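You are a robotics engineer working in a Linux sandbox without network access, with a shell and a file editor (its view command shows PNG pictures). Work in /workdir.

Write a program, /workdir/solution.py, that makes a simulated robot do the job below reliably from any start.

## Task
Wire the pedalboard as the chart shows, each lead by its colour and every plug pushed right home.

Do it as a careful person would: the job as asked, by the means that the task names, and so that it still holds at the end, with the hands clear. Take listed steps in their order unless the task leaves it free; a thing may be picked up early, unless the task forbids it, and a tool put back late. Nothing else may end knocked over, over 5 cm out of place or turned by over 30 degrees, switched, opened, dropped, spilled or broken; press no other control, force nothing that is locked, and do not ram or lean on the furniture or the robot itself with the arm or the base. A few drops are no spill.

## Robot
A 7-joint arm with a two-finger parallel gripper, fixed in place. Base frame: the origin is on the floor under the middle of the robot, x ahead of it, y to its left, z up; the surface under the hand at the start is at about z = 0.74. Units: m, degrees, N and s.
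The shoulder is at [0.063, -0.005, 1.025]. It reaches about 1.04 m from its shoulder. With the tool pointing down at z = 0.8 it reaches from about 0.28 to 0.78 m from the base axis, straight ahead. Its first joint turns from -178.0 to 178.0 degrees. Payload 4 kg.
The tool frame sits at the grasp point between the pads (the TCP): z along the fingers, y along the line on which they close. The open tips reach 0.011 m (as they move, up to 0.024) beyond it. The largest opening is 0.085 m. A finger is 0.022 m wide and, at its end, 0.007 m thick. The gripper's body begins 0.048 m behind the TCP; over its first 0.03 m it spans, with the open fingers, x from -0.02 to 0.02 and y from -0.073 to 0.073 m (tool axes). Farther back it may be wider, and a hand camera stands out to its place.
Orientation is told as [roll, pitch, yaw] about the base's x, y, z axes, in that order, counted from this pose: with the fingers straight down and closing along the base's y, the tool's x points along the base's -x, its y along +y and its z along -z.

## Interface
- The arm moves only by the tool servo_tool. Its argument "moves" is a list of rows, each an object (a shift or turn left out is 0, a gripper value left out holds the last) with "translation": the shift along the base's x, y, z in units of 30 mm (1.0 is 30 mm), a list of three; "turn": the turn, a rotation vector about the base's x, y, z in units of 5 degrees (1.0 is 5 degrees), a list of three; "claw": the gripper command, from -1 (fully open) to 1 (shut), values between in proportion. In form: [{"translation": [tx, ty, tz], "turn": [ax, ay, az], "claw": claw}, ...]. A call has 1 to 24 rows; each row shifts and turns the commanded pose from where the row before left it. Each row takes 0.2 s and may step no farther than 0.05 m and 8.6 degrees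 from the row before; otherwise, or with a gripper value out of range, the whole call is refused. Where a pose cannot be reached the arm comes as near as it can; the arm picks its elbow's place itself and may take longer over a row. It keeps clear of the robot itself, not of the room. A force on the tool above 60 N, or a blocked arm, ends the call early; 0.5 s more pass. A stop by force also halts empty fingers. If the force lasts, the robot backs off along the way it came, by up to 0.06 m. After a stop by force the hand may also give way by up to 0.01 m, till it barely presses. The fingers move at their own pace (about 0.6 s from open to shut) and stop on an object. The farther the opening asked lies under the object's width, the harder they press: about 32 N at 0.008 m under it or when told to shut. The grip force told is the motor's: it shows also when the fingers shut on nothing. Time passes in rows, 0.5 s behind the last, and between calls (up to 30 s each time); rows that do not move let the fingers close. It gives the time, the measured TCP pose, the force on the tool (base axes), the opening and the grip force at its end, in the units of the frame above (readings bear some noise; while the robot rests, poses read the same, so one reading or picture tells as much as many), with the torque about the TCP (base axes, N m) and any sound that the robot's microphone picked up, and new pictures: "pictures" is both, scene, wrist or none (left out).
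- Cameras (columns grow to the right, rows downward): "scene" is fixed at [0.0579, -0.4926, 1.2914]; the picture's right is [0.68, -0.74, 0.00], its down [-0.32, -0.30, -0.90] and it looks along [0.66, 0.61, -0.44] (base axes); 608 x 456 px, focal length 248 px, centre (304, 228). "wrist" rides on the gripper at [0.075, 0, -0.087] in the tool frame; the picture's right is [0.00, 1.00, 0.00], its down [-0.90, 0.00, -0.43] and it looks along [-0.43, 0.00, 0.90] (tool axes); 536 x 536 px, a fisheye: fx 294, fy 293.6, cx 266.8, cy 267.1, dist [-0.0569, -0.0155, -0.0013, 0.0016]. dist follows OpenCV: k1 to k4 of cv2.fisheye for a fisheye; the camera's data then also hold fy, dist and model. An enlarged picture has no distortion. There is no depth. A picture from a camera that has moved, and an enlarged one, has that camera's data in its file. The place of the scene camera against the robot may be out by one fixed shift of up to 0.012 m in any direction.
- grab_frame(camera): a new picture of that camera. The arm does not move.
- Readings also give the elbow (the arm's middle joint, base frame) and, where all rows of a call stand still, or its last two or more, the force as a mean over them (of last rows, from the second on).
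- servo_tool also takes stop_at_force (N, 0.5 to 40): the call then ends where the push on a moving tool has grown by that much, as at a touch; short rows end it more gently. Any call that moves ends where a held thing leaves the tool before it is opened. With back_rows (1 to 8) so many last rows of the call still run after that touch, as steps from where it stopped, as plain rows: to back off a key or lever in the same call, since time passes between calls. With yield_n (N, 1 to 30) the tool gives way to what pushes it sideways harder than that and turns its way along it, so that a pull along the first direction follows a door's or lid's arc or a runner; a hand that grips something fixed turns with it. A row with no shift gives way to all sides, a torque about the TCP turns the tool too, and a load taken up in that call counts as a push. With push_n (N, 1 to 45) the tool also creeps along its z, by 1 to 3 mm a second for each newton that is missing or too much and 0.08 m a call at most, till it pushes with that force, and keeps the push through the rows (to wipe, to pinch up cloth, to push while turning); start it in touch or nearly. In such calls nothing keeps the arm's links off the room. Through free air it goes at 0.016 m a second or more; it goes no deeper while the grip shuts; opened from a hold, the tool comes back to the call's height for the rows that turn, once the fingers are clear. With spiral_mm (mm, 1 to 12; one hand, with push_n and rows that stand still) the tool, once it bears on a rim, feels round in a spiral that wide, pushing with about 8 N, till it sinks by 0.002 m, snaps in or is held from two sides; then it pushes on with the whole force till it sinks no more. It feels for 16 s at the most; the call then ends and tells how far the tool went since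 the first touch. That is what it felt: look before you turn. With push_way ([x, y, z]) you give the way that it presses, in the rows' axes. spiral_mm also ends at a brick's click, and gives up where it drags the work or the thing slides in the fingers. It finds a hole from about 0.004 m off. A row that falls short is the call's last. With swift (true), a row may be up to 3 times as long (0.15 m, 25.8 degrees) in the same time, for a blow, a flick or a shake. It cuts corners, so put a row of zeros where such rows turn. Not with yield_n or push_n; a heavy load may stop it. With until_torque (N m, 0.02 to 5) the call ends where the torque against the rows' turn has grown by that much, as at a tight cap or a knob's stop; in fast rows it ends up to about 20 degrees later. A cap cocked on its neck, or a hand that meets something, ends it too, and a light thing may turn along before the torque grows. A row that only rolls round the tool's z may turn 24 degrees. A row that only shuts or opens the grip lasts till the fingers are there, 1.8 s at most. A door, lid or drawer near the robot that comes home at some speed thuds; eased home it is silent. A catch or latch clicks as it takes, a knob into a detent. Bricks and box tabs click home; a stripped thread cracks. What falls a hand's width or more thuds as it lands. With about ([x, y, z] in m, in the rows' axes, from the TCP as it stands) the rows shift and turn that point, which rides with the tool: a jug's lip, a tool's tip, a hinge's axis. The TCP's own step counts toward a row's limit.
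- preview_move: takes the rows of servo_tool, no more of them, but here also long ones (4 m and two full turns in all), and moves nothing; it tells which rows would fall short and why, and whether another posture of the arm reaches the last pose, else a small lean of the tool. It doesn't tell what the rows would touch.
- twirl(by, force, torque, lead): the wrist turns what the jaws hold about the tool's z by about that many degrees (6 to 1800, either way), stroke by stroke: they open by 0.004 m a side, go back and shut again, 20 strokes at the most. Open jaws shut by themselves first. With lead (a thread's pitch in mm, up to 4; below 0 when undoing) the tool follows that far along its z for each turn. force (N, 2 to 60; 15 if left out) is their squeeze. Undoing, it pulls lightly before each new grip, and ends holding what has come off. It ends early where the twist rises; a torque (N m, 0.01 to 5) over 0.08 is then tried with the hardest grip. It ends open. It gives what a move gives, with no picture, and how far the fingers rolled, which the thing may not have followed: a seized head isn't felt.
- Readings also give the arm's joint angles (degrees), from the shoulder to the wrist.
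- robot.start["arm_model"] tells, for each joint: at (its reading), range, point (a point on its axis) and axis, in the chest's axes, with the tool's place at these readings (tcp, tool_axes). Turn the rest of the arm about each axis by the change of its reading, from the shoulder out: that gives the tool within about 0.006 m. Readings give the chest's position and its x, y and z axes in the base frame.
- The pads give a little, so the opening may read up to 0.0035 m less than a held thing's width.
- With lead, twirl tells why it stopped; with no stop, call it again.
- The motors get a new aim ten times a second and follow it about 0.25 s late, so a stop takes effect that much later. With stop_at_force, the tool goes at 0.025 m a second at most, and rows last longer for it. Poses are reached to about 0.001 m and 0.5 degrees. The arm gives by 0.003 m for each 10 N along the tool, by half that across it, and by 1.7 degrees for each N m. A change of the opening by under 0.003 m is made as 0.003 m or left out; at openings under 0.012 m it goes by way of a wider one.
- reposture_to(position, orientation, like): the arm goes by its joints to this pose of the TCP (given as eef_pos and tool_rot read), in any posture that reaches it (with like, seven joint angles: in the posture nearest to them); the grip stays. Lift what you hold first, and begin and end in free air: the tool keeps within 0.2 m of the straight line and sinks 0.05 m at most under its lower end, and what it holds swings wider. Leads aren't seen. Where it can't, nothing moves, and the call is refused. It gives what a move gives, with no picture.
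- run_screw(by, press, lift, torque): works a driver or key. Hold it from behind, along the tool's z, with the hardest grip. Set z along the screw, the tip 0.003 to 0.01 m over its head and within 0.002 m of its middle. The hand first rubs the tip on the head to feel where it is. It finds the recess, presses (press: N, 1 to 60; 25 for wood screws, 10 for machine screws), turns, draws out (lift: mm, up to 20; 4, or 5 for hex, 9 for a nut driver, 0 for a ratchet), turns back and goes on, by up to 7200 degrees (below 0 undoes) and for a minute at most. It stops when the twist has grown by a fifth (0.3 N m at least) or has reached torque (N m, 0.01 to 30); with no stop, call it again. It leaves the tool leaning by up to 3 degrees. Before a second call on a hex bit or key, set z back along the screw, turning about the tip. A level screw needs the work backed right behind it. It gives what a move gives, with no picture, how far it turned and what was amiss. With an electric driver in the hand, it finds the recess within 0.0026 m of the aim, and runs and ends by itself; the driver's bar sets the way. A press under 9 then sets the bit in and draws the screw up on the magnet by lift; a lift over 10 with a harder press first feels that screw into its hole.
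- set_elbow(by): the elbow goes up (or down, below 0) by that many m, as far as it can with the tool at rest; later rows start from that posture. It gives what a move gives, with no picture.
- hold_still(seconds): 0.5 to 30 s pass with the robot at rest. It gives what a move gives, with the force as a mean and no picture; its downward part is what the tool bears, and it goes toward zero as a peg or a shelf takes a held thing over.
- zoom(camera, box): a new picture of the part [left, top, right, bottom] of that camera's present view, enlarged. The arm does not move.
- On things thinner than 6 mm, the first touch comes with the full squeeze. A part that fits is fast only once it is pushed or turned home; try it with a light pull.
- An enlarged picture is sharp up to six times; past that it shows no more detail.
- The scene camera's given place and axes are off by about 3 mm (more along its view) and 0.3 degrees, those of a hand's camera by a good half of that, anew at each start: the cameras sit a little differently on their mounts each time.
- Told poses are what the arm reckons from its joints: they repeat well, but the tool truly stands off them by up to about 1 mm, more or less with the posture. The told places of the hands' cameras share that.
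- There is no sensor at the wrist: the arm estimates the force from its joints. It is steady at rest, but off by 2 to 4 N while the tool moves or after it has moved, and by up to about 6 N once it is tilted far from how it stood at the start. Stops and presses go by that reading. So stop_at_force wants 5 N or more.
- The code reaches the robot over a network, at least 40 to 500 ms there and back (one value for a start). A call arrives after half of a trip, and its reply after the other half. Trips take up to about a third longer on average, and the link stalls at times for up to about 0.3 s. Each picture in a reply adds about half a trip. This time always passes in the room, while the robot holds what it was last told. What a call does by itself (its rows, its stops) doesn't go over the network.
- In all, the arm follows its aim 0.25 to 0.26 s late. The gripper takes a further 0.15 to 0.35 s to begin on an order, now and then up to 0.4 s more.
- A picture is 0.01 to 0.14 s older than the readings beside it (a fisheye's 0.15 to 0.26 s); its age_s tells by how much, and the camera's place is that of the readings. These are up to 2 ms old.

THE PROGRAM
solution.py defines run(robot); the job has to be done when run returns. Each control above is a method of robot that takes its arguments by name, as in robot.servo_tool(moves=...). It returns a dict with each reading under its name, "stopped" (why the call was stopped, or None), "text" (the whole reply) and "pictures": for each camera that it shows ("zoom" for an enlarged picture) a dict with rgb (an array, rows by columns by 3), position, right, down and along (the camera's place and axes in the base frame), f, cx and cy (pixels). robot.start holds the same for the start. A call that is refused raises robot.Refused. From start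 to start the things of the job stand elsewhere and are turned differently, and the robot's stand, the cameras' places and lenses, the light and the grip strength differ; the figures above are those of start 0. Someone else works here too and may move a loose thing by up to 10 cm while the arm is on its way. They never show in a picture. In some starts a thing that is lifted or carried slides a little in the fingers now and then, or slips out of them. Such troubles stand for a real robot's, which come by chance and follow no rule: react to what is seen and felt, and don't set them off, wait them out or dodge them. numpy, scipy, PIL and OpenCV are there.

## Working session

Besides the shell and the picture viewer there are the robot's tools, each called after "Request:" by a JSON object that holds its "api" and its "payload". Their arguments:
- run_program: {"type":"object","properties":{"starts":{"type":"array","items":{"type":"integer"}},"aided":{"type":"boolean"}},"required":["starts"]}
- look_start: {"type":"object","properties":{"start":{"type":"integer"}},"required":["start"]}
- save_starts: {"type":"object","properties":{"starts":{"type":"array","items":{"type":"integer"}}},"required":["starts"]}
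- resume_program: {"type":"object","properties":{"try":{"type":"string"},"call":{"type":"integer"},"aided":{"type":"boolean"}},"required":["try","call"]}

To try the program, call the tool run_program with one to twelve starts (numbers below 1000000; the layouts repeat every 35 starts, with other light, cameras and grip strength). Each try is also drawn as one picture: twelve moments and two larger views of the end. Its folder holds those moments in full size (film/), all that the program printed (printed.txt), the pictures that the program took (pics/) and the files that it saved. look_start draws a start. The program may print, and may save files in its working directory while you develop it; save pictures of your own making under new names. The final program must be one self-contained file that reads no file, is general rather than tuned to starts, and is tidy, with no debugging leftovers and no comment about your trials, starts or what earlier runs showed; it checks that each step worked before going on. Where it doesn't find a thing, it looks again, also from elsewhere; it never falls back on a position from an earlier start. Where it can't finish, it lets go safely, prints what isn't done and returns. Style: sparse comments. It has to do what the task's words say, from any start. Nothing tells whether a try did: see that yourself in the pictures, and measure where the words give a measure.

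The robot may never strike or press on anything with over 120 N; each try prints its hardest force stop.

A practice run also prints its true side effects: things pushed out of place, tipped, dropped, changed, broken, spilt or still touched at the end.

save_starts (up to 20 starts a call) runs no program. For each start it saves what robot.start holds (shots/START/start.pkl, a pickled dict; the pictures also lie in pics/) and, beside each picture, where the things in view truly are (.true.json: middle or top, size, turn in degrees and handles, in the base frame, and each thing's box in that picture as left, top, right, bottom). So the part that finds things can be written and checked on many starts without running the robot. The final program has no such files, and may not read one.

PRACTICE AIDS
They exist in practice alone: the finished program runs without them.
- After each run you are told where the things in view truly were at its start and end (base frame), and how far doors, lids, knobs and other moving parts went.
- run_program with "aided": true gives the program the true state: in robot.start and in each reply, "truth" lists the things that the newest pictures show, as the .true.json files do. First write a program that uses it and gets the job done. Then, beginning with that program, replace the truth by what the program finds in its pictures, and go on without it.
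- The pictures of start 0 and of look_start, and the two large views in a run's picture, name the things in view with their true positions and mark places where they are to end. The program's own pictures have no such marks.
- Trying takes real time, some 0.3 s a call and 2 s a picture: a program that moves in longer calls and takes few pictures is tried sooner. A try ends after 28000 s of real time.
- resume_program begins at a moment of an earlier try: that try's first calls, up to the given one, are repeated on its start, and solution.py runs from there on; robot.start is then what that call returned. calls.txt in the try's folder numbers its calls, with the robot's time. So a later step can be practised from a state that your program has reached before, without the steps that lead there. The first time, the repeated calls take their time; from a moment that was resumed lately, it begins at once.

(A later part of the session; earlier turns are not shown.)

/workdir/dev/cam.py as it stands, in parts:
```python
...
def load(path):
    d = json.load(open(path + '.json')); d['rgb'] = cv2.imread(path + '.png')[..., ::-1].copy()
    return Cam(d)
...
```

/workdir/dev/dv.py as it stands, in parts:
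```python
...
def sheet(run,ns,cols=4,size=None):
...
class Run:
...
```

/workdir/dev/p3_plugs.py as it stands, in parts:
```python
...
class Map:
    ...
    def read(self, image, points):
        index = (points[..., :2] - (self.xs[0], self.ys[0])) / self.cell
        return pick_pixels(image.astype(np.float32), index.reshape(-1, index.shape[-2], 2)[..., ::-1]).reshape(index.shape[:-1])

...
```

```bash
cd /workdir/dev && cat p4_arm.py && cat p5_job.py && cat p9_dev.py && cat dv.py
```

```text
UPPER_ARM, FOREARM, HAND = 0.421, 0.3145, 0.31
REACH = 0.705
LEANS = sorted(((roll, pitch) for roll in range(-24, 25, 3) for pitch in range(-30, 31, 3)),
               key=lambda lean: np.hypot(2 * lean[0], lean[1]))


class Setback(Exception):
    """A step did not work; the job goes on from a fresh look."""


class Arm:
    """The arm and its hand camera, in the board's frame."""

    def __init__(self, robot):
        self.robot, self.reply = robot, robot.start
        self.origin, self.frame = np.zeros(3), np.eye(3)
        self.lens = View(robot.start["pictures"]["wrist"]).move_to_frame(self.pose.position, self.pose.axes)
        self.camera_shift = np.zeros(3)
        self.heard = ""
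        self.reckon()

    def move_frame(self, shift, yaw):
        self.origin, self.frame = self.origin + self.frame @ shift, self.frame @ turned(Z, yaw)
        self.reckon()

    def reckon(self, command=None):
        """Keep track of the commanded pose, which readings show only to about a millimetre."""
        self.rests = self.rests + 1 if command else 1
        self.command = command.towards(self.pose, 1 / self.rests) if command else self.pose

    @property
    def shoulder(self):
        place = np.add(self.reply["chest position"], self.robot.start["arm_model"]["point"][1])
        return (place - self.origin) @ self.frame

    @property
    def pose(self):
        """The measured pose; its yaw counts on past half a turn as the last joint does."""
        position = (self.reply["eef_pos"] - self.origin) @ self.frame
        turn = self.frame.T @ Rotation.from_euler("xyz", self.reply["tool_rot"], degrees=True).as_matrix()
        yaw, roll, pitch = Rotation.from_matrix(turn).as_euler("ZXY", degrees=True)
        near = bearing(position - self.shoulder) + self.reply["joint angles"][6] + 180 * (not self.flipped)
        return Pose(position, near + wrapped(yaw - near), roll, -pitch)

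    @property
    def flipped(self):
        return self.reply["joint angles"][5] < 0

    @property
    def width(self):
        return self.reply["grip_width"]

    def middle_yaw(self, position):
        """The yaw that leaves the last joint in the middle of its range at this place."""
        now = self.pose
        swing = bearing(position - self.shoulder) - bearing(now.position - self.shoulder)
        return now.yaw - self.reply["joint angles"][6] + swing

    def easy_yaw(self, position, yaw):
        middle = self.middle_yaw(position)
        return middle + wrapped(yaw - middle)

    def reaches(self, pose):
        """Whether the arm is neither stretched out, folded up nor straight at the wrist in this pose."""
        fingers = pose.axes[:, 2]
        wrist = pose.position - HAND * fingers - self.shoulder
        length = np.linalg.norm(wrist)
        if not 0.27 < length < REACH:
            return False
        forearm = np.arcsin(wrist[2] / length) - np.arccos(
            (length ** 2 + FOREARM ** 2 - UPPER_ARM ** 2) / (2 * length * FOREARM))
        hand = np.arctan2(fingers[2], fingers @ unit(wrist * (1, 1, 0)))
        return 14 < np.degrees(forearm - hand) < 108

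    def leaning(self, at, yaw, point=np.zeros(3), pitch=None):
        """The most upright pose in reach that puts a point of the tool at a place, or None."""
        leans = LEANS if pitch is None else [(roll, pitch) for roll, level in LEANS if level == 0]
        poses = (Pose(at, yaw, *lean).putting(point, at) for lean in leans)
        return next((pose for pose in poses if self.reaches(pose)), None)

    def rows(self, start, end, step):
        turn = np.linalg.norm([end.yaw - start.yaw, end.roll - start.roll, end.pitch - start.pitch])
        count = int(max(np.linalg.norm(end.position - start.position) / step, turn / 7)) + 1
        poses = [start.towards(end, k / count) for k in range(count + 1)]
        return [{"translation": (self.frame @ (b.position - a.position) / 0.03).tolist(),
                 "turn": (self.frame @ Rotation.from_matrix(b.axes @ a.axes.T).as_rotvec(degrees=True) / 5).tolist()}
                for a, b in zip(poses, poses[1:])]

    def servo(self, rows, **limits):
        """Run the rows; False if something ended them early."""
        for first in range(0, len(rows), 24):
            self.reply = self.robot.servo_tool(moves=rows[first:first + 24], **limits)
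            self.heard += " ".join(re.findall(r"heard:.*", self.reply["text"]))
            if self.reply["stopped"] or "out of reach" in self.reply["text"]:
                self.reckon()
                return False
        return True

    def move(self, *poses, step=0.045, opening=None):
        """Go through free air from pose to pose."""
        if any(pose is None for pose in poses):
            raise Setback("a place is out of reach")
        rows = []
        for start, end in zip((self.command, *poses), poses):
            rows += self.rows(start, end, step) + [{}]
        if opening is not None:
            rows[0]["claw"] = 1 - 2 * opening / 0.085
        if not self.servo(rows):
            raise Setback(self.reply["stopped"] or "a place is out of reach")
        self.reckon(poses[-1])

    def feel(self, pose, force, step):
        """Go to the pose in short rows; True if that much force was met on the way."""
        if self.servo(self.rows(self.command, pose, step), stop_at_force=force):
            self.command = pose
            return False
        return True

    def grip(self, opening):
        self.servo([{"claw": 1 - 2 * opening / 0.085}])

    def flip_wrist(self, pose):
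        """Take the posture whose last joint can turn far to both sides of the board's direction."""
        for back in (0.0, 0.05, 0.1, 0.15):
            at = self.origin + self.frame @ (pose.position - back * unit((pose.position - self.shoulder) * (1, 1, 0)))
            yaw = bearing(self.frame[:, 0]) + pose.yaw
            azimuth = bearing(at - self.origin - self.frame @ self.shoulder)
            for side in (-1, 1):
                like = [azimuth + 15 * side, 25, 30 * side, 95, 160 * side, -65, wrapped(yaw - azimuth + 20 * side)]
                try:
                    self.reply = self.robot.reposture_to(position=at.tolist(), orientation=[0, 0, yaw], like=like)
                except self.robot.Refused:
                    continue
                self.reckon()
                if self.flipped:
                    return
        raise Setback("the wrist could not be turned over")

    def view(self, picture):
        view = View(picture).move_to_frame(self.origin, self.frame)
        view.position = view.position + self.pose.axes @ self.camera_shift
        return view

    def look(self):
        return self.view(self.robot.grab_frame(camera="wrist")["pictures"]["wrist"])

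    def zoom(self, points):
        """An enlarged picture that holds these points."""
        pixels = self.lens.project(self.pose.local(points) - self.camera_shift)
        size = np.array(self.lens.rgb.shape[1::-1])
        half = np.clip(np.ptp(pixels, axis=0).max() / 2, size.min() / 12, size.min() / 4)
        middle = np.clip((pixels.min(0) + pixels.max(0)) / 2, half, size - half)
        box = [int(edge) for edge in np.r_[middle - half, middle + half]]
        return self.view(self.robot.zoom(camera="wrist", box=box)["pictures"]["zoom"])


CAMERA = np.array([0.075, 0.0, -0.087])
SURVEY_Z = TABLE + 0.317
HOVER_Z = TABLE + 0.22
CARRY_Z = TABLE + 0.07
PLAY = 0.009
ORDER = ("black", "red", "yellow", "green", "blue")


def box(middle, *halves):
    return middle + np.stack(np.meshgrid(*[(-half, half) for half in halves]), -1).reshape(-1, 3)


def socket_place(name):
    return np.array([0.0, SOCKETS[name], SOCKET_Z])


def calibrate(arm):
    """Find the hand camera's true place from how it sees the open pads."""
    pose = arm.pose
    views = [arm.zoom(pose.position + box(np.array([0.0, side * 0.046, 0.0]), 0.012, 0.012, 0.012) @ pose.axes.T)
             .move_to_frame(pose.position, pose.axes) for side in (-1, 1)]
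    shift, share = camera_error(views, arm.width)
    log("calibrate", shift * 1000, share)  #DBG
    if share > 0.5:
        arm.camera_shift = arm.camera_shift + shift
    return share > 0.5


def survey(arm, y, x=-0.16):
    """Bring the camera high over this part of the table."""
    at = np.array([x, y, SURVEY_Z])
    arm.move(arm.leaning(at, arm.easy_yaw(at, 0), CAMERA))


def find_board(arm):
    _, origin, yaw = guess_board([View(picture) for picture in arm.robot.start["pictures"].values()])
    arm.move_frame(origin, yaw)
    arm.flip_wrist(Pose(np.array([-0.22, 0, 0.98]), 0))
    arm.move(arm.pose)
    calibrate(arm)
    holes = []
    for side in (-1, 1):
        survey(arm, 0.14 * side)
        for y in (0.07 * side, 0.21 * side):
            holes += find_holes(arm.zoom(box(np.array([0, y, SOCKET_Z]), 0.02, 0.075, 0.02)))
    count, shift, yaw = match_sockets(holes)
    arm.move_frame(shift, yaw)
    log("board", count, shift, yaw)  #DBG
    DEV["frame"](arm.origin, arm.frame)  #DBG
    if count < 6:
        raise Setback("the sockets were not found")


@dataclass
class Held:
    """A plug in the fingers: its centre in the tool's frame, and the tool's pitch that makes it level."""
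    colour: str
    centre: np.ndarray
    pitch: float

    @classmethod
    def of(cls, plug, pose):
        return cls(plug.colour, pose.local(plug.centre), pose.pitch - plug.pitch)

    def plug(self, pose):
        axis = replace(pose, pitch=pose.pitch - self.pitch).axes @ -X
        return Plug(self.colour, pose.place(self.centre), bearing(axis), np.degrees(np.arcsin(axis[2])))


def grasp_pose(point, yaw, roll, pitch, opening):
    """The pose whose pads close on a point, with their lowest corner just off the table."""
    pose = Pose(point, yaw, roll, pitch)
    corners = box(TIPS * Z, PAD_HALF - 0.002, opening / 2 + PAD_THICK - 0.002, 0) @ pose.axes.T
    height = TABLE + 0.0015 - corners[:, 2].min()
    return pose.shifted(pose.axes[:, 2] * (height - point[2]) / pose.axes[2, 2])


def crowding(table, point, yaw, radius):
    """Square millimetres of other things where the fingers would come down round this point."""
    lefts = np.arange(radius + 0.0025, radius + PLAY / 2 + PAD_THICK + 0.001, 0.001)
    along, left = np.meshgrid(np.arange(-0.012, 0.0121, 0.001), np.r_[lefts, -lefts])
    places = point + along[..., None] * heading(yaw) + left[..., None] * heading(yaw + 90)
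    return table.read(table.taken, places).sum()


class Job:
    def __init__(self, arm):
        self.arm = arm
        self.filled = set()
        self.last_seen = {}

    def loose(self, table, colour):
        """The plugs of this colour that are not in a socket."""
        seated = [table.view.project(socket_place(name) - 0.017 * X) for name in self.filled]
        seated = [table.view.on_level(pixel, TABLE + 0.005) for pixel in seated]
        return [plug for plug in table.plugs(colour)
                if all(np.linalg.norm(plug.centre - place) > 0.02 for place in seated)]

    def find(self, colour, count):
        """Look from ever more places till so many loose plugs of this colour are seen."""
        found = []
        for y in (self.last_seen.get(colour, 0.14), -0.16, 0.16, 0.0, -0.3, 0.3):
            survey(self.arm, y)
            table = Map(self.arm.look(), (-0.14, y), 0.28)
            for other in CHART:
                plugs = [plug for plug in self.loose(table, other) if plug.score > 0.55]
                if plugs:
                    self.last_seen[other] = np.clip(np.mean([plug.centre[1] for plug in plugs[:2]]), -0.3, 0.3)
                if other == colour:
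                    found = plugs[:count] if len(plugs) >= len(found) else found
                for plug in plugs:  #DBG
                    logplug("  survey", plug, round(crowding(table, plug.centre, plug.yaw, plug.kind.radius)))  #DBG
            if len(found) >= count:
                break
        if not found:
            raise Setback(f"no loose {colour} plug was found")
        return found

    def examine(self, plug):
        """Look straight down on the plug; returns it, measured, with a map of what lies round it."""
        arm = self.arm
        for _ in range(3):
            at = np.r_[plug.centre[:2], HOVER_Z]
            arm.move(arm.leaning(at, arm.easy_yaw(at, plug.yaw), CAMERA), opening=2 * plug.kind.radius + PLAY)
            view = arm.zoom(plug.centre + box(0, 0.065, 0.065, 0) @ turned(Z, plug.yaw).T)
            table = Map(view, plug.centre, 0.06, 0.0005)
            plugs = [p for p in self.loose(table, plug.colour) if p.score > 0.55]
            if not plugs:
                break
            seen = min(plugs, key=lambda p: np.linalg.norm(p.centre - plug.centre))
            seen = refine_plug(seen, [view], [0.003, 0.003, 1e-4, 5, 0.1])
            logplug("hover", seen, round(crowding(table, seen.centre, seen.yaw, seen.kind.radius)))  #DBG
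            if np.linalg.norm(seen.centre - plug.centre) < 0.02 and abs(wrapped(seen.yaw - plug.yaw)) < 30:
                return seen, table
            plug = seen
        raise Setback(f"the {plug.colour} plug is not where it was seen")

    def plan_grasp(self, plug, socket):
        """The most upright grasp that is in reach, here and at the socket."""
        arm, kind = self.arm, plug.kind
        yaw = arm.easy_yaw(plug.centre, plug.yaw)
        for roll, pitch in LEANS:
            pose = grasp_pose(plug.at(kind.hold_at), yaw, roll, pitch, 2 * kind.radius + PLAY)
            if arm.reaches(pose) and arm.reaches(pose.shifted(0.07 * Z)):
                home = arm.leaning(socket_place(socket) + 0.01 * X, 0, pose.local(plug.centre), pitch)
                if home and abs(home.roll) <= 9:
                    return pose
        raise Setback(f"the {plug.colour} plug is out of reach")

    def pick(self, plug, socket):
        arm, kind = self.arm, plug.kind
        pose = self.plan_grasp(plug, socket)
        above = pose.shifted(-0.04 * pose.axes[:, 2])
        arm.move(above.shifted((arm.pose.position[2] - above.position[2]) * Z), above, step=0.03)
        view = arm.zoom(box(plug.centre, 0.04, 0.04, 0))
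        seen = refine_plug(plug, [view], [0.002, 0.002, 1e-4, 3, 0.1])
        logplug("close", seen)  #DBG
        if seen.score < 0.5:
            raise Setback(f"the {plug.colour} plug has moved")
        pose = grasp_pose(seen.at(kind.hold_at), pose.yaw + wrapped(seen.yaw - pose.yaw), pose.roll, pose.pitch,
                          2 * kind.radius + PLAY)
        arm.move(pose.shifted(-0.02 * pose.axes[:, 2]), step=0.01)
        arm.settle(pose.shifted(-0.02 * pose.axes[:, 2]))
        arm.feel(pose.position - arm.pose.position, 8, 0.004)
        log("down", (arm.pose.position - pose.position) * 1000)  #DBG
        if arm.pose.position[2] - pose.position[2] > 0.004:
            raise Setback(f"the fingers could not get down beside the {plug.colour} plug")
        held = Held.of(seen, arm.pose)
        held.centre[1] = 0
        arm.grip(0)
        if abs(arm.width - 2 * kind.radius) > 0.0012:
            raise Setback(f"the fingers did not close on the {plug.colour} plug alone")
        return held

    def aim(self, held, tip):
        """The pose that holds the plug level, pointing at the board, with its tip at this place."""
        kind = KINDS[held.colour]
        home = self.arm.leaning(tip * (0, 1, 1) + 0.01 * X, 0, held.centre, held.pitch)
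        if home is None:
            raise Setback("the socket is out of reach")
        return home.putting(held.centre, tip - (kind.half + kind.pin) * X)

    def carry(self, held, end):
        now = self.arm.pose
        up = now.shifted((CARRY_Z - now.place(held.centre)[2]) * Z)
        over = end.shifted((CARRY_Z - end.place(held.centre)[2]) * Z)
        self.arm.move(up, over, end, step=0.02)

    def plug_in(self, held, socket):
        arm, kind, hole = self.arm, KINDS[held.colour], socket_place(socket)
        self.carry(held, self.aim(held, hole - 0.02 * X))
        expected = held.plug(arm.pose)
        view = arm.zoom(np.r_[box(expected.centre, kind.half + 0.012, 0.012, 0.006), box(hole, 0, 0.012, 0.012)])
        seen = refine_plug(expected, [view], [0.001, 0.0005, 0.001, 1, 2], flanks=False)
        logplug("expect", expected)  #DBG
        logplug("in hand", seen)  #DBG
        holes = [h for h in find_holes(view) if np.linalg.norm(h - hole) < 0.005]
        log("hole", [(h - hole) * 1000 for h in holes])  #DBG
        if holes:
            hole = holes[0]
        if seen.score > 0.5:
            held = Held.of(seen, arm.pose)
        for offset in ((0, 0), (0, 2.5), (0, -2.5), (2.5, 0), (-2.5, 0), (0, 5), (0, -5)):
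            start = self.aim(held, hole + np.r_[-4, offset] / 1000)
            arm.move(start, step=0.01)
            arm.settle(start)
            arm.heard = ""
            stopped = arm.feel(0.013 * X, 9, 0.002)
            log("probe", offset, stopped, (held.plug(arm.pose).tip - hole) * 1000)  #DBG
            if held.plug(arm.pose).tip[0] - hole[0] > 0.003:
                break
        else:
            raise Setback(f"the {held.colour} plug did not enter {socket}")
        for force in (28, 36):
            arm.feel((kind.pin + 0.035) * X, force, 0.004)
            log("push", force, (held.plug(arm.pose).tip - hole - kind.pin * X) * 1000, arm.heard)  #DBG
            if "snap" in arm.heard:
                break
        arm.grip(2 * kind.radius + PLAY)
        arm.move(arm.pose.shifted(-0.06 * arm.pose.axes[:, 2]), step=0.02)
        if "snap" not in arm.heard:
            raise Setback(f"the {held.colour} plug did not snap home in {socket}")
        self.filled.add(socket)

    def let_go(self):
        """Lay down what the fingers hold and bring the hand up."""
        arm = self.arm
        if arm.reply["grasp_force"] > 10 and arm.width > 0.002:
            now = arm.pose
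            arm.move(now.shifted(min(0, -0.09 - now.position[0]) * X), step=0.02)
            arm.feel((TABLE + TIPS + 0.003 - arm.pose.position[2]) * Z, 8, 0.005)
        arm.grip(0.024)
        now = arm.pose
        arm.move(now.shifted(max(0, TABLE + 0.12 - now.position[2]) * Z), step=0.02)

    def step(self, colour):
        sockets = [name for name in CHART[colour] if name not in self.filled]
        plugs = self.find(colour, len(sockets))
        middle = np.mean([plug.centre[1] for plug in plugs])
        socket = max(sockets, key=lambda name: abs(SOCKETS[name] - middle))
        plug = min(plugs, key=lambda p: abs(p.centre[1] - SOCKETS[socket]))
        log("STEP", colour, socket)  #DBG
        plug, table = self.examine(plug)
        self.plug_in(self.pick(plug, socket), socket)
        side = np.sign(middle - SOCKETS[socket])
        self.last_seen[colour] = SOCKETS[socket] + side * min(0.28, abs(middle - SOCKETS[socket]) + 0.03)

    def wire(self):
        for colour in ORDER:
            for _ in range(4):
                if self.filled.issuperset(CHART[colour]):
                    break
                try:
                    self.step(colour)
                except Setback as setback:
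                    print(setback)
                    log("SETBACK", setback)  #DBG
                    self.let_go()


def run(robot):
    robot = DEV["wrap"](robot)  #DBG
    arm = Arm(robot)
    find_board(arm)
    job = Job(arm)
    job.wire()
    survey(arm, 0)
    arm.look()  #DBG
    print("Not done:", sorted({name for names in CHART.values() for name in names} - job.filled))


import pickle as _pickle, time as _time
np.set_printoptions(precision=2, suppress=True, linewidth=200)
_LOG = open("log.txt", "w")
_S = dict(origin=np.zeros(3), frame=np.eye(3), truth=[], n=0, t=0)
_STD = ('time', 'eef_pos', 'tool_rot', 'force:', 'ft_torque', 'grip_width', 'grasp_force', 'joint', 'elbow', 'chest', 'mean f')


def log(*a):
    print("%3d %6.1f" % (_S["n"], _S["t"]), *[round(float(x), 2) if isinstance(x, (float, np.floating)) else x for x in a], file=_LOG, flush=True)


def true_plugs(truth):
    yaw0 = bearing(_S["frame"][:, 0])
    out = []
    for t in truth:
        if "plug" in t["name"]:
            p = Plug(t["name"].split()[0], (np.array(t["centre"]) - _S["origin"]) @ _S["frame"], wrapped(t.get("yaw", 0) + 90 - yaw0), 90 - t.get("tilt", 90))
            p.centre = p.at(-0.010 if "jack" in t["name"] else 0)
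            out.append(p)
    return out


def logplug(tag, p, *more):
    T = [q for q in true_plugs(_S["truth"]) if q.colour == p.colour]
    err = ""
    if T:
        q = min(T, key=lambda q: np.linalg.norm(q.centre - p.centre))
        err = "err %s yaw %.1f truepitch %.0f" % (np.round((p.centre - q.centre) * 1000, 1), wrapped(p.yaw - q.yaw), q.pitch)
    log(tag, p.colour, np.round(p.centre * 1000, 1), "yaw %.1f pitch %.1f score %.2f" % (p.yaw, p.pitch, p.score), *more, err)


class _Logged:
    def __init__(s, robot):
        s._r, s.start, s.Refused = robot, robot.start, robot.Refused
        s._f = open("log.pkl", "wb")
        s._keep("start", {}, robot.start)

    def _keep(s, name, kw, r):
        d = dict(r)
        d["pictures"] = {k: {a: b for a, b in p.items() if a != "rgb"} for k, p in r.get("pictures", {}).items()}
        _pickle.dump((name, kw, d), s._f); s._f.flush()

    def __getattr__(s, name):
        def call(**kw):
            try:
                r = getattr(s._r, name)(**kw)
            except s.Refused as e:
                _pickle.dump((name, kw, str(e)), s._f)
                _S["n"] += 1
                log("   !refused", name, e)
                raise
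            _S["n"] += 1
            _S["t"] = r.get("time", _S["t"])
            if r.get("pictures"):
                _S["truth"] = r.get("truth", [])
            s._keep(name, kw, r)
            if "eef_pos" in r:
                extra = [l[:70] for l in r["text"].split("\n") if l and not l.startswith(_STD)]
                log("      .", name[:5], len(kw.get("moves", [])), kw.get("stop_at_force", ""), np.round((r["eef_pos"] - _S["origin"]) @ _S["frame"] * 1000, 1), r["tool_rot"],
                    "F", np.round(np.array(r["force"]) @ _S["frame"], 1), "w", str(r["grip_width"]), "j", [int(r["joint angles"][k]) for k in (2, 4, 5, 6)], "e", r["elbow"][2], extra or "")
            return r
        return call


def _frame(origin, frame):
    _S["origin"], _S["frame"] = origin, frame
    _pickle.dump((origin, frame), open("frame.pkl", "wb"))


DEV = dict(wrap=_Logged, frame=_frame)


def resumed(robot, run, n):
    """An Arm for a try that goes on from call n of an earlier one."""
    f = open(f"/workdir/runs/{run}/log.pkl", "rb")
    C = [_pickle.load(f) for _ in range(n + 1)]
    start = C[0][2]
    start["pictures"]["wrist"]["rgb"] = np.zeros((536, 536, 3), np.uint8)
    robot = _Logged(robot)
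    now = robot.start if "eef_pos" in robot.start else [c[2] for c in C if not isinstance(c[2], str) and "eef_pos" in c[2]][-1]
    robot.start = start
    arm = Arm(robot)
    arm.reply = now
    arm.origin, arm.frame = _pickle.load(open(f"/workdir/runs/{run}/frame.pkl", "rb"))
    _frame(arm.origin, arm.frame)
    l = [l for l in open(f"/workdir/runs/{run}/log.txt") if "calibrate" in l][-1]
    arm.camera_shift = np.array(l[l.index("[") + 1:l.index("]")].split(), float) / 1000
    log("calibrate", arm.camera_shift * 1000)
    arm.reckon()
    return arm
"""offline helpers"""
import pickle,glob,os,sys,json
exec(''.join(open(f).read() for f in sorted(glob.glob('/workdir/dev/p[1-8]_*.py'))))
from cam import save,tile
np.set_printoptions(precision=2,suppress=True,linewidth=200)
log=logplug=lambda *a:None
def calls(run):
    out=[];f=open(f'/workdir/runs/{run}/log.pkl','rb')
    while True:
        try: c=pickle.load(f)
        except EOFError: break
        out.append(c if not isinstance(c[2],str) else (c[0],c[1],{}))
    return out
_P={}
def picfile(run,n):
    if run not in _P:
        ns=[k for k,c in enumerate(calls(run)) if any(x!='scene' for x in c[2].get('pictures',{}))]
        _P[run]=dict(zip(ns,sorted(f for f in glob.glob(f'/workdir/runs/{run}/pics/*.png') if 'scene' not in f)))
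    return [_P[run][max(k for k in _P[run] if k<=n)]]
def sheet(run,ns,cols=4,size=None):
    ims=[]
    for n in ns:
        r,n=(run,n) if isinstance(n,int) else n
        f=[x for x in picfile(r,n) if 'scene' not in x][0]
        im=np.ascontiguousarray(cv2.imread(f)[...,::-1])
        if size: im=cv2.resize(im,(size,size),interpolation=cv2.INTER_AREA)
        cv2.putText(im,str(n),(3,20),0,0.7,(255,0,255),2);ims.append(im)
    save('/workdir/pics/a.png',tile(ims,cols))
class Run:
    def __init__(s,run):
        s.run=run;s.C=calls(run);s.origin,s.frame=pickle.load(open(f'/workdir/runs/{run}/frame.pkl','rb'))
        s.lines=open(f'/workdir/runs/{run}/log.txt').read().split('\n')
        l=[l for l in s.lines if 'calibrate' in l][-1]
        s.shift=np.array(l[l.index('[')+1:l.index(']')].split(),float)/1000
    def tagged(s,tag): return [(int(l.split()[0]),l) for l in s.lines if tag in l]
    def reading(s,n):
        while 'eef_pos' not in s.C[n][2]: n-=1
        return s.C[n][2]
    def pose(s,n):
        r=s.reading(n)
        y,ro,p=Rotation.from_matrix(s.frame.T@Rotation.from_euler('xyz',r['tool_rot'],degrees=True).as_matrix()).as_euler('ZXY',degrees=True)
        return Pose((r['eef_pos']-s.origin)@s.frame,y,ro,-p)
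    def view(s,n):
        k,p=list(s.C[n][2]['pictures'].items())[-1];p=dict(p)
        p['rgb']=cv2.imread([x for x in picfile(s.run,n) if 'scene' not in x][0])[...,::-1]
        v=View(p).move_to_frame(s.origin,s.frame);v.position=v.position+s.pose(n).axes@s.shift
        return v
    def truth(s,n,colour=None):
        out=[];yaw0=bearing(s.frame[:,0])
        for t in s.C[n][2].get('truth',[]):
            if 'plug' in t['name'] and (colour is None or colour in t['name']):
                p=Plug(t['name'].split()[0],(np.array(t['centre'])-s.origin)@s.frame,wrapped(t.get('yaw',0)+90-yaw0),90-t.get('tilt',90))
                p.centre=p.at(-0.010 if 'jack' in t['name'] else 0);out.append(p)
        return out
```

```bash
cd /workdir && ls; ls runs; ls runs/009*; ls pics shots | head -80; grep -v "   \. \|survey\|expect" runs/009_start16/log.txt | cut -c1-200
```

```text
dev
pics
runs
shots
solution.py
start0
003_start0
004_start0
005_start0
006_start0
007_start1
007_start10
007_start16
007_start26
007_start5
007_start7
008_start5
009_start0
009_start16
010_start0
011_start0
runs/009_start0:
calls.txt
film
film.png
frame.pkl
log.pkl
log.txt
pics
printed.txt
solution.py

runs/009_start16:
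calls.txt
film
film.png
frame.pkl
log.pkl
log.txt
pics
printed.txt
solution.py
pics:
a.png
b.png
m_scene.png
m_wrist.png
top35.png

shots:
0
1
10
11
12
13
14
15
16
17
18
19
2
20
21
22
23
24
25
26
27
28
29
3
30
31
32
33
34
4
5
6
7
8
9
  4   15.3 calibrate [ 1.93  0.57 -1.78] 0.77
 10   20.9 board 12 [ 0.   -0.02  0.  ] 3.08
 12   22.4 STEP black DELAY 12V
 14   26.3 hover black [-93.6 159.1 745.5] yaw -18.5 pitch 0.0 score 0.90 0 err [-0.4 -0.5  0.5] yaw -0.4 truepitch 0
 16   29.1 close black [-92.4 159.4 745.5] yaw -17.8 pitch 0.1 score 0.85 err [ 0.8 -0.3  0.5] yaw 0.3 truepitch 0
 18   32.4 down [ 0.17 -0.36  0.1 ]
 22   40.8 in hand black [ -44.  -210.1  777.7] yaw -0.9 pitch 3.1 score 0.68 err [ 0.2  0.8 -0.3] yaw -0.8 truepitch 0
 22   40.8 hole [array([0.58, 1.18, 0.  ])]
 27   47.1 probe (0, 0) True [ 0.7  -0.32  1.69]
 32   53.3 probe (0, 2.5) False [ 4.67 -0.29  1.55]
 33   56.1 push 28 [ 0.39 -0.32 -0.44] heard: snap
 37   61.4 STEP black POWER 12V
 39   67.0 hover black [-113.4   23.3  745.5] yaw 83.9 pitch -0.0 score 0.93 0 err [-0.9  0.1 -0.5] yaw 0.0 truepitch 4
 41   69.7 close black [-113.9   24.3  745.5] yaw 83.4 pitch 0.0 score 1.00 err [-1.4  1.1 -0.5] yaw -0.5 truepitch 4
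 43   72.9 down [ 0.53 -0.21  0.5 ]
 46   79.1 in hand black [ -46.  -109.8  777.8] yaw 1.0 pitch -0.5 score 0.50 err [ 0.1 -0.  -0.2] yaw 0.1 truepitch 4
 46   79.1 hole [array([0.71, 1.08, 0.  ])]
 51   86.1 probe (0, 0) True [ 4.83 -0.32  0.55]
 52   88.1 push 28 [ 0.94 -0.37 -0.37] heard: snap
 56   92.4 STEP red DRIVE OUT
 58   95.6 hover red [-106.2  -65.6  747. ] yaw -0.3 pitch 0.0 score 0.93 0 err [-0.6 -1.3 -0. ] yaw 0.7 truepitch 0
 60   98.3 close red [-104.9  -64.7  747. ] yaw -0.5 pitch 0.1 score 0.93 err [ 0.7 -0.4  0. ] yaw 0.6 truepitch 0
 65  104.7 down [ 0.27  0.5  -0.4 ]
 68  110.9 in hand red [-67.9 170.1 775.6] yaw 0.2 pitch 3.5 score 1.00 err [-0.1  0.5 -0.4] yaw 0.2 truepitch 0
 68  110.9 hole [array([1.12, 1.41, 0.  ])]
 70  114.5 probe (0, 0) True [0.2  0.33 0.57]
 72  117.6 probe (0, 2.5) False [ 8.82 -0.83  2.64]
 73  120.6 push 28 [-0.09  0.56 -1.94] heard: snap
 77  125.8 STEP red CHORUS IN
 79  130.6 hover red [-134.6   14.1  747.1] yaw -64.6 pitch 0.0 score 0.88 115 err [-0.4 -0.6 -1.4] yaw 1.4 truepitch 3
 81  133.2 close red [-133.7   13.9  749.9] yaw -64.7 pitch 0.0 score 0.97 err [ 0.5 -0.8  1.5] yaw 1.4 truepitch 3
 86  139.6 down [0.4  0.22 1.5 ]
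 89  145.0 in hand red [-70.4 109.7 773.4] yaw -0.6 pitch 1.4 score 1.00 err [ 0.3  0.8 -0. ] yaw 0.5 truepitch 3
 89  145.0 hole [array([1.34, 1.1 , 0.  ])]
 94  151.6 probe (0, 0) True [0.87 0.83 0.65]
 99  157.8 probe (0, 2.5) False [8.54 0.11 2.63]
100  160.7 push 28 [ 0.75  0.13 -2.18] heard: snap
104  165.3 STEP yellow DRIVE 18V
106  169.2 hover yellow [-81.1  -5.  745.5] yaw -44.3 pitch 0.0 score 1.00 201 err [-0.4 -0.6 -0.5] yaw -0.2 truepitch 0
108  172.1 close yellow [-79.4  -5.1 745.5] yaw -44.4 pitch 0.0 score 1.00 err [ 1.3 -0.7 -0.5] yaw -0.3 truepitch 0
113  178.9 down [0.37 0.38 9.16]
113  178.9 SETBACK the fingers could not get down beside the yellow plug
117  184.3 STEP yellow DRIVE 18V
119  188.3 hover yellow [-80.9  -4.9 745.5] yaw -44.2 pitch 0.0 score 1.00 193 err [-0.2 -0.6 -0.5] yaw 0.9 truepitch 0
121  191.1 close yellow [-80.2  -4.9 745.5] yaw -44.5 pitch 0.0 score 0.97 err [ 0.5 -0.5 -0.5] yaw 0.6 truepitch 0
126  197.7 down [0.6  1.34 9.06]
126  197.7 SETBACK the fingers could not get down beside the yellow plug
130  203.1 STEP yellow DRIVE 18V
132  207.0 hover yellow [-81.3  -5.1 745.5] yaw -44.7 pitch 0.0 score 1.00 184 err [-0.6 -0.7 -0.5] yaw 0.4 truepitch 0
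134  209.9 close yellow [-80.   -5.1 745.5] yaw -44.6 pitch 0.0 score 1.00 err [ 0.7 -0.7 -0.5] yaw 0.5 truepitch 0
139  216.4 down [0.41 1.86 8.96]
139  216.4 SETBACK the fingers could not get down beside the yellow plug
143  221.8 STEP yellow DRIVE 18V
145  225.5 hover yellow [-81.1  -5.1 745.5] yaw -44.8 pitch 0.0 score 1.00 175 err [-0.4 -0.7 -0.5] yaw 0.3 truepitch 0
147  228.3 close yellow [-80.2  -4.8 745.5] yaw -44.5 pitch 0.0 score 0.95 err [ 0.5 -0.5 -0.5] yaw 0.6 truepitch 0
152  234.9 down [0.13 2.26 8.76]
152  234.9 SETBACK the fingers could not get down beside the yellow plug
156  240.6 STEP green CHORUS 9V
158  244.7 hover green [ -63.  -307.4  745.5] yaw 34.8 pitch 0.0 score 1.00 0 err [-0.3 -0.3  0.5] yaw -0.2 truepitch 0
160  247.5 close green [ -62.6 -305.9  745.5] yaw 34.9 pitch 0.0 score 0.95 err [0.1 1.2 0.5] yaw -0.0 truepitch 0
165  254.0 down [-0.61  0.11 -0.2 ]
169  262.3 in hand green [-44.2  69.2 778.3] yaw 0.6 pitch 1.3 score 0.96 err [-1.1  0.8  1.3] yaw 0.7 truepitch 0
169  262.3 hole [array([0.91, 1.48, 0.  ])]
171  265.3 probe (0, 0) True [-0.95  0.71  0.36]
175  270.8 probe (0, 2.5) True [ 3.95 -0.2   1.43]
176  272.8 push 28 [-0.71  0.12  1.11] heard: snap
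180  277.7 STEP green POWER 9V
182  283.9 hover green [ -96.  -134.2  745.5] yaw -67.3 pitch 0.0 score 0.88 0 err [-0.3 -0.5 -0.5] yaw 0.7 truepitch 0
184  286.5 close green [ -95.6 -134.8  745.5] yaw -68.0 pitch 0.0 score 0.80 err [ 0.2 -1.  -0.5] yaw 0.0 truepitch 0
189  293.0 down [ 0.27 -0.23  0.  ]
192  298.7 in hand green [-46.3 -69.5 777.8] yaw -0.3 pitch 2.1 score 0.96 err [-0.2  0.6  0.8] yaw -0.2 truepitch 0
192  298.7 hole [array([0.75, 1.37, 0.  ])]
195  303.2 probe (0, 0) True [ 2.02 -0.1   1.59]
200  309.2 probe (0, 2.5) True [ 0.1  -0.4   2.75]
205  315.3 probe (0, -2.5) True [ 0.04  0.6  -2.63]
210  321.2 probe (2.5, 0) True [ 0.15  1.37 -0.87]
215  327.2 probe (-2.5, 0) True [ 0.04 -2.12 -0.81]
220  333.1 probe (0, 5) True [-0.11  0.04  3.77]
225  339.4 probe (0, -5) True [ 0.33  0.02 -6.46]
225  339.4 SETBACK the green plug did not enter POWER 9V
231  347.0 STEP green POWER 9V
233  350.5 hover green [-64.5 -75.8 745.5] yaw -2.1 pitch -0.0 score 0.72 0 err [ 0.  -1.4 -4.5] yaw 7.9 truepitch 21
235  353.1 close green [-63.7 -74.4 745.5] yaw -3.9 pitch -0.0 score 0.70 err [ 0.9  0.  -4.5] yaw 6.2 truepitch 21
240  359.6 down [ 0.42  0.23 -0.1 ]
243  363.7 in hand green [-37.5 -70.1 770.2] yaw 0.1 pitch -0.7 score 0.75 err [  7.2   0.1 -10.8] yaw 5.2 truepitch 17
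243  363.7 hole [array([0.68, 0.98, 0.  ])]
246  368.3 probe (0, 0) False [ 8.39  0.25 -0.19]
247  370.0 push 28 [-1.74  0.15 -1.41] 
248  372.4 push 36 [-0.21 -0.02 -4.66] 
250  375.9 SETBACK the green plug did not snap home in POWER 9V
254  379.8 STEP green POWER 9V
256  383.4 hover green [-33.6 -70.5 745.5] yaw -0.2 pitch -0.0 score 0.72 0 err [-0.1 -0.3 -4.5] yaw -8.2 truepitch 21
258  386.1 close green [-32.8 -69.4 745.5] yaw -1.3 pitch -0.0 score 0.65 err [ 0.6  0.8 -4.5] yaw -9.2 truepitch 21
263  392.8 down [-0.6  -0.03 -0.8 ]
266  396.7 in hand green [-42.1 -69.4 777.3] yaw -0.3 pitch -12.9 score 0.82 err [ 3.3  0.1 -4.7] yaw -8.3 truepitch 21
266  396.7 hole [array([0.73, 0.87, 0.  ])]
270  402.3 probe (0, 0) False [ 7.18 -0.21 -0.53]
271  404.1 push 28 [-0.61  0.06 -0.95] 
272  406.0 push 36 [-0.71 -0.26 -1.13] 
274  409.3 SETBACK the green plug did not snap home in POWER 9V
282  421.9 STEP blue DELAY IN
284  425.7 hover blue [-122.6  267.1  747. ] yaw 13.5 pitch -0.0 score 0.93 0 err [-0.1 -0.5  0. ] yaw -0.4 truepitch 0
286  428.5 close blue [-122.7  268.5  747. ] yaw 14.3 pitch 0.0 score 0.95 err [-0.1  0.8  0. ] yaw 0.4 truepitch 0
291  435.2 down [ 0.21 -0.02 -0.2 ]
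295  444.1 in hand blue [ -66.4 -169.5  777.6] yaw 0.4 pitch 4.1 score 1.00 err [ 0.5  0.4 -0.4] yaw 0.5 truepitch 0
295  444.1 hole [array([0.85, 1.1 , 0.  ])]
300  450.7 probe (0, 0) True [1.2  0.57 1.38]
305  456.9 probe (0, 2.5) False [ 8.89 -0.2   2.71]
306  459.8 push 28 [ 0.65  0.16 -1.25] heard: snap
310  465.1 STEP blue CHORUS OUT
312  470.3 hover blue [-215.9   11.   747. ] yaw 80.2 pitch 0.0 score 0.93 0 err [-0.6 -0.4 -0. ] yaw 0.3 truepitch 0
314  472.9 close blue [-216.5   11.5  747. ] yaw 79.9 pitch 0.1 score 0.95 err [-1.2  0.1  0. ] yaw 0.0 truepitch 0
319  479.4 down [-0.22  0.44 -0.3 ]
322  485.5 in hand blue [-66.9  29.2 776.6] yaw 0.7 pitch 5.1 score 1.00 err [ 0.4  0.3 -0.4] yaw 0.8 truepitch 0
322  485.5 hole [array([1.29, 1.08, 0.  ])]
327  491.9 probe (0, 0) True [1.15 0.29 1.27]
332  498.5 probe (0, 2.5) False [ 8.62 -0.28  2.83]
333  500.2 push 28 [-20.55   0.1    1.28] 
334  503.5 push 36 [ 1.68 -0.01 -2.73] heard: snap
```

View /workdir/start0/pics/000_scene.png

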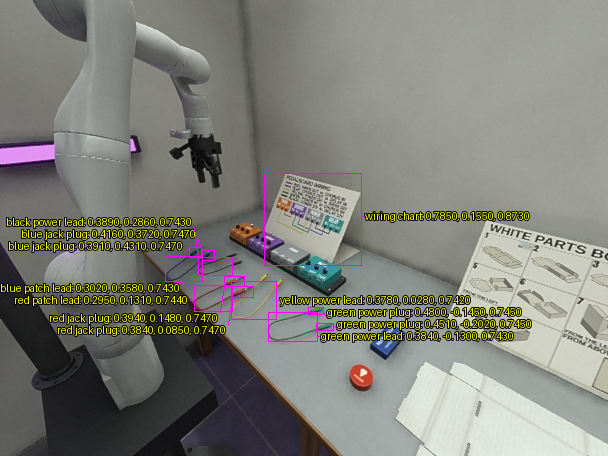

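```bash
cd /workdir/dev && cat > /tmp/s.py <<'E'
import sys; sys.path.insert(0,'/workdir/dev')
exec(open('/workdir/dev/dv.py').read())
R=Run('009_start16')
ns=[k for k,c in enumerate(R.C) if 'wrist' in c[2].get('pictures',{})]
print(ns)
R0=Run('009_start0')
n0=[k for k,c in enumerate(R0.C) if 'wrist' in c[2].get('pictures',{})]
print(n0)
sheet('009_start16',[12,104,106,180,233,ns[-1],('009_start0',n0[-3]),('009_start0',n0[-1])],4,440)
E
python3 /tmp/s.py; cat /workdir/runs/009_start0/printed.txt | head -30; sed -n 1,30p /workdir/runs/009_start0/calls.txt
```

```text
[0, 12, 37, 56, 77, 104, 117, 130, 143, 156, 180, 231, 254, 278, 280, 282, 310, 338]
[0, 12, 57, 65, 87, 106, 122, 149, 200, 202, 204, 229, 277, 296, 315, 333, 357, 377]
the black plug did not enter DELAY 12V
the black plug is not where it was seen
the yellow plug did not enter DRIVE 18V
the yellow plug did not enter POWER 18V
Not done: []
1 13.2 s reposture_to
2 14.4 s servo_tool
3 14.8 s zoom
4 15.4 s zoom
5 18.1 s servo_tool
6 18.5 s zoom
7 19.1 s zoom
8 22.6 s servo_tool
9 22.9 s zoom
10 23.5 s zoom
11 25.1 s servo_tool
12 25.5 s grab_frame
13 30.5 s servo_tool
14 30.9 s zoom
15 34.0 s servo_tool
16 34.4 s zoom
17 36.3 s servo_tool
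18 37.5 s servo_tool
19 38.8 s servo_tool
20 40.9 s servo_tool
21 42.3 s servo_tool
22 48.0 s servo_tool
23 48.4 s zoom
24 50.1 s servo_tool
25 51.4 s servo_tool
26 52.7 s servo_tool
27 54.8 s servo_tool
28 56.0 s servo_tool
29 57.4 s servo_tool
30 59.7 s servo_tool
```

View /workdir/pics/a.png

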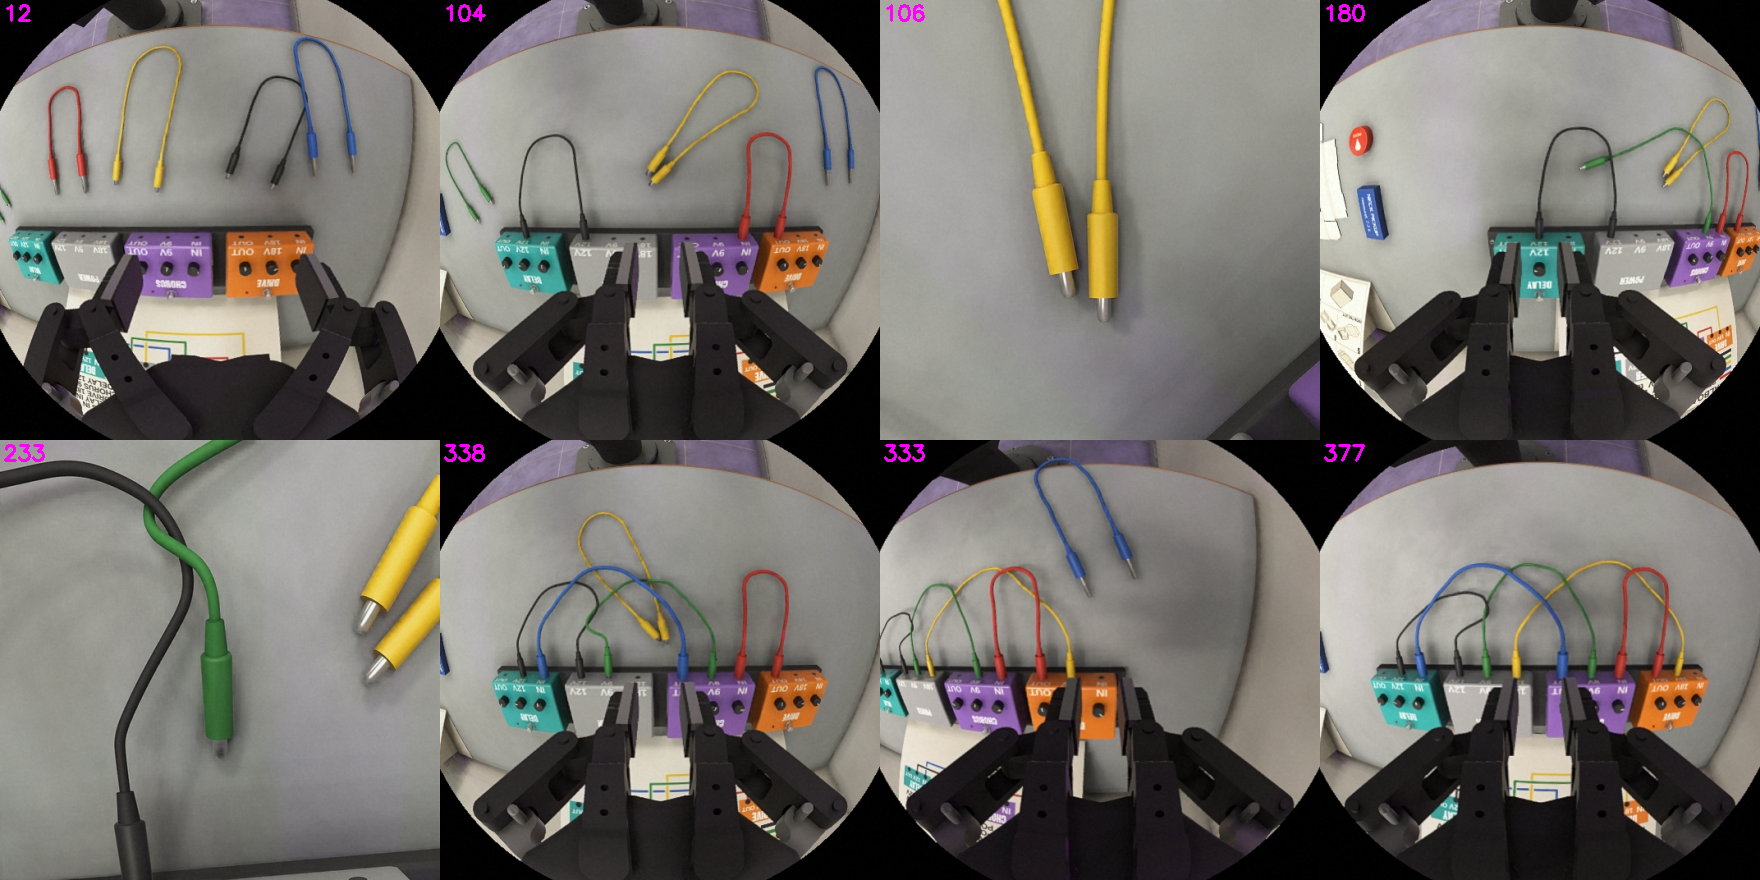

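```bash
cd /workdir/dev && python3 - <<'E'
import json,glob,numpy as np,pickle
np.set_printoptions(precision=3,suppress=True,linewidth=200)
print(glob.glob('/workdir/shots/16/*'),glob.glob('/workdir/shots/16/pics/*'))
T=json.load(open(glob.glob('/workdir/shots/16/**/*scene*.true.json',recursive=True)[0]))
for t in (T if isinstance(T,list) else T['things']): 
    if 'socket' not in t['name']: print(t)
E
cat base.py | head -50; cat t_track.py
```

```text
['/workdir/shots/16/start.pkl', '/workdir/shots/16/pics'] ['/workdir/shots/16/pics/000_wrist.true.json', '/workdir/shots/16/pics/000_scene.png', '/workdir/shots/16/pics/000_wrist.json', '/workdir/shots/16/pics/000_scene.json', '/workdir/shots/16/pics/000_scene.true.json', '/workdir/shots/16/pics/000_wrist.png']
{'name': 'red patch lead', 'centre': [0.288, 0.363, 0.744], 'corners': [[0.246, 0.357, 0.742], [0.282, 0.317, 0.742], [0.353, 0.382, 0.747], [0.308, 0.428, 0.747]], 'top_z': 0.747, 'box': [340, 202, 376, 233]}
{'name': 'red jack plug', 'centre': [0.333, 0.453, 0.747], 'size': [0.014, 0.014, 0.074], 'yaw': -46.0, 'tilt': 90, 'foot_top_z': [0.74, 0.754], 'box': [330, 232, 352, 246]}
{'name': 'red jack plug', 'centre': [0.378, 0.407, 0.747], 'size': [0.014, 0.014, 0.074], 'yaw': -45.0, 'tilt': 90, 'foot_top_z': [0.74, 0.754], 'box': [318, 215, 340, 228]}
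{'name': 'blue patch lead', 'centre': [-0.006, 0.605, 0.745], 'corners': [[-0.051, 0.57, 0.743], [-0.019, 0.546, 0.744], [0.062, 0.647, 0.748], [0.009, 0.687, 0.747]], 'top_z': 0.748, 'box': [426, 301, 471, 355]}
{'name': 'blue jack plug', 'centre': [0.028, 0.717, 0.747], 'size': [0.014, 0.014, 0.074], 'yaw': -32.0, 'tilt': 90, 'foot_top_z': [0.74, 0.754], 'box': [426, 354, 446, 377]}
{'name': 'blue jack plug', 'centre': [0.082, 0.677, 0.747], 'size': [0.014, 0.014, 0.074], 'yaw': -34.0, 'tilt': 89, 'foot_top_z': [0.739, 0.755], 'box': [407, 332, 427, 354]}
{'name': 'yellow power lead', 'centre': [0.184, 0.466, 0.742], 'corners': [[0.141, 0.415, 0.742], [0.274, 0.487, 0.745], [0.24, 0.54, 0.745], [0.116, 0.449, 0.742]], 'top_z': 0.745, 'box': [358, 241, 415, 277]}
{'name': 'yellow power plug', 'centre': [0.259, 0.553, 0.745], 'size': [0.011, 0.011, 0.048], 'yaw': -57.0, 'tilt': 90, 'foot_top_z': [0.74, 0.751], 'box': [351, 275, 367, 282]}
{'name': 'yellow power plug', 'centre': [0.294, 0.499, 0.745], 'size': [0.011, 0.011, 0.048], 'yaw': -57.0, 'tilt': 90, 'foot_top_z': [0.74, 0.751], 'box': [343, 254, 359, 261]}
{'name': 'green power lead', 'centre': [0.543, 0.209, 0.743], 'corners': [[0.507, 0.171, 0.742], [0.552, 0.156, 0.742], [0.587, 0.272, 0.745], [0.524, 0.283, 0.745]], 'top_z': 0.745, 'box': [276, 140, 308, 174]}
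{'name': 'green power plug', 'centre': [0.528, 0.305, 0.745], 'size': [0.011, 0.011, 0.048], 'yaw': -10.0, 'tilt': 90, 'foot_top_z': [0.74, 0.751], 'box': [287, 174, 294, 187]}
{'name': 'green power plug', 'centre': [0.591, 0.294, 0.745], 'size': [0.011, 0.011, 0.048], 'yaw': -10.0, 'tilt': 90, 'foot_top_z': [0.74, 0.751], 'box': [269, 167, 277, 180]}
{'name': 'black power lead', 'centre': [0.081, 0.601, 0.743], 'corners': [[0.054, 0.563, 0.742], [0.156, 0.603, 0.745], [0.121, 0.658, 0.745], [0.032, 0.608, 0.742]], 'top_z': 0.745, 'box': [394, 299, 440, 332]}
{'name': 'black power plug', 'centre': [0.142, 0.668, 0.745], 'size': [0.011, 0.011, 0.048], 'yaw': -65.0, 'tilt': 90, 'foot_top_z': [0.74, 0.751], 'box': [386, 330, 403, 336]}
{'name': 'black power plug', 'centre': [0.176, 0.613, 0.745], 'size': [0.011, 0.011, 0.048], 'yaw': -63.0, 'tilt': 90, 'foot_top_z': [0.74, 0.751], 'box': [377, 305, 394, 312]}
import numpy as np, cv2, pickle, time
from scipy.spatial.transform import Rotation as Rot
np.set_printoptions(precision=4, suppress=True)
R0 = np.diag([-1.0, 1.0, -1.0])

def tool_R(rpy):
    return Rot.from_euler('xyz', rpy, degrees=True).as_matrix() @ R0

def pose_R(yaw, pitch=0.0):
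    return tool_R([0, pitch, yaw])

def claw(w): return float(np.clip(1 - 2 * w / 0.085, -1, 1))

class Arm:
    def __init__(s, robot):
        s.robot = robot
        s.last = robot.start
        s.sync()
    def sync(s):
        s.p = np.array(s.last['eef_pos'], float)
        s.R = tool_R(s.last['tool_rot'])
    def rows(s, p, R, step=0.045, turn=8.0):
        d = np.asarray(p) - s.p
        w = Rot.from_matrix(R @ s.R.T).as_rotvec(degrees=True)
        n = int(max(1, np.ceil(np.linalg.norm(d) / step), np.ceil(np.linalg.norm(w) / turn)))
        return [{'translation': (d / n / 0.03).tolist(), 'turn': (w / n / 5).tolist()} for _ in range(n)]
    def go(s, p, R=None, claw=None, step=0.045, still=0, **kw):
        R = s.R if R is None else R
        rows = s.rows(p, R, step) + [{} for _ in range(still)]
        if claw is not None:
            rows[0]['claw'] = claw
        while rows:
            part, rows = rows[:24], rows[24:]
            k = dict(kw)
            if rows: k.pop('pictures', None)
            s.last = s.robot.servo_tool(moves=part, **k)
            if s.last['stopped']: break
        s.p = np.array(p, float); s.R = R
        if s.last['stopped'] or 'push_n' in kw: s.sync()
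        return s.last
    def grip(s, c, **kw):
        s.last = s.robot.servo_tool(moves=[{'claw': c}], **kw); return s.last

STD = ('time', 'eef_pos', 'tool_rot', 'force:', 'ft_torque', 'grip_width', 'grasp_force', 'joint', 'elbow', 'chest')
def show(tag, r):
    print(tag, r['time'], r['eef_pos'], r['tool_rot'], 'F', r['force'], 'T', r['ft_torque'], r['grip_width'], r['grasp_force'], r['stopped'], [l for l in r['text'].split('\n') if not l.startswith(STD)])
def truth(r, name):
    for t in r.get('truth', []):
        if name in t['name']: print('   ', t['name'], t['centre'], t.get('yaw'), t.get('tilt'), t.get('foot_top_z'))
from dv import *
for run in ('009_start0','009_start16'):
    R=Run(run);p=None;out=[]
    for n,(name,kw,r) in enumerate(R.C):
        if 'eef_pos' not in r: continue
        m=np.array(r['eef_pos']);M=Rotation.from_euler('xyz',r['tool_rot'],degrees=True)
        if name!='servo_tool': p=m;Q=M;seg=0;continue
        d=sum(np.array(x.get('translation',[0,0,0]))*0.03 for x in kw['moves']);p0=p;p=p+d
        for x in kw['moves']: Q=Rotation.from_rotvec(np.array(x.get('turn',[0,0,0]))*5,degrees=True)*Q
        if r['stopped']:
            p=p0+unit(d)*((m-p0)@unit(d))
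        out.append((n,np.linalg.norm(d)*1000,(m-p)@R.frame*1000,(M*Q.inv()).as_rotvec(degrees=True)@R.frame,bool(r['stopped']),r['elbow'][2],r['joint angles'][2]))
    if run=='009_start0':
        for o in out[8:26]+out[60:76]: print(o[0],round(o[1]),*o[2:])
    print('elbow',[(o[0],o[5],int(o[6])) for o in out[::12]])
```

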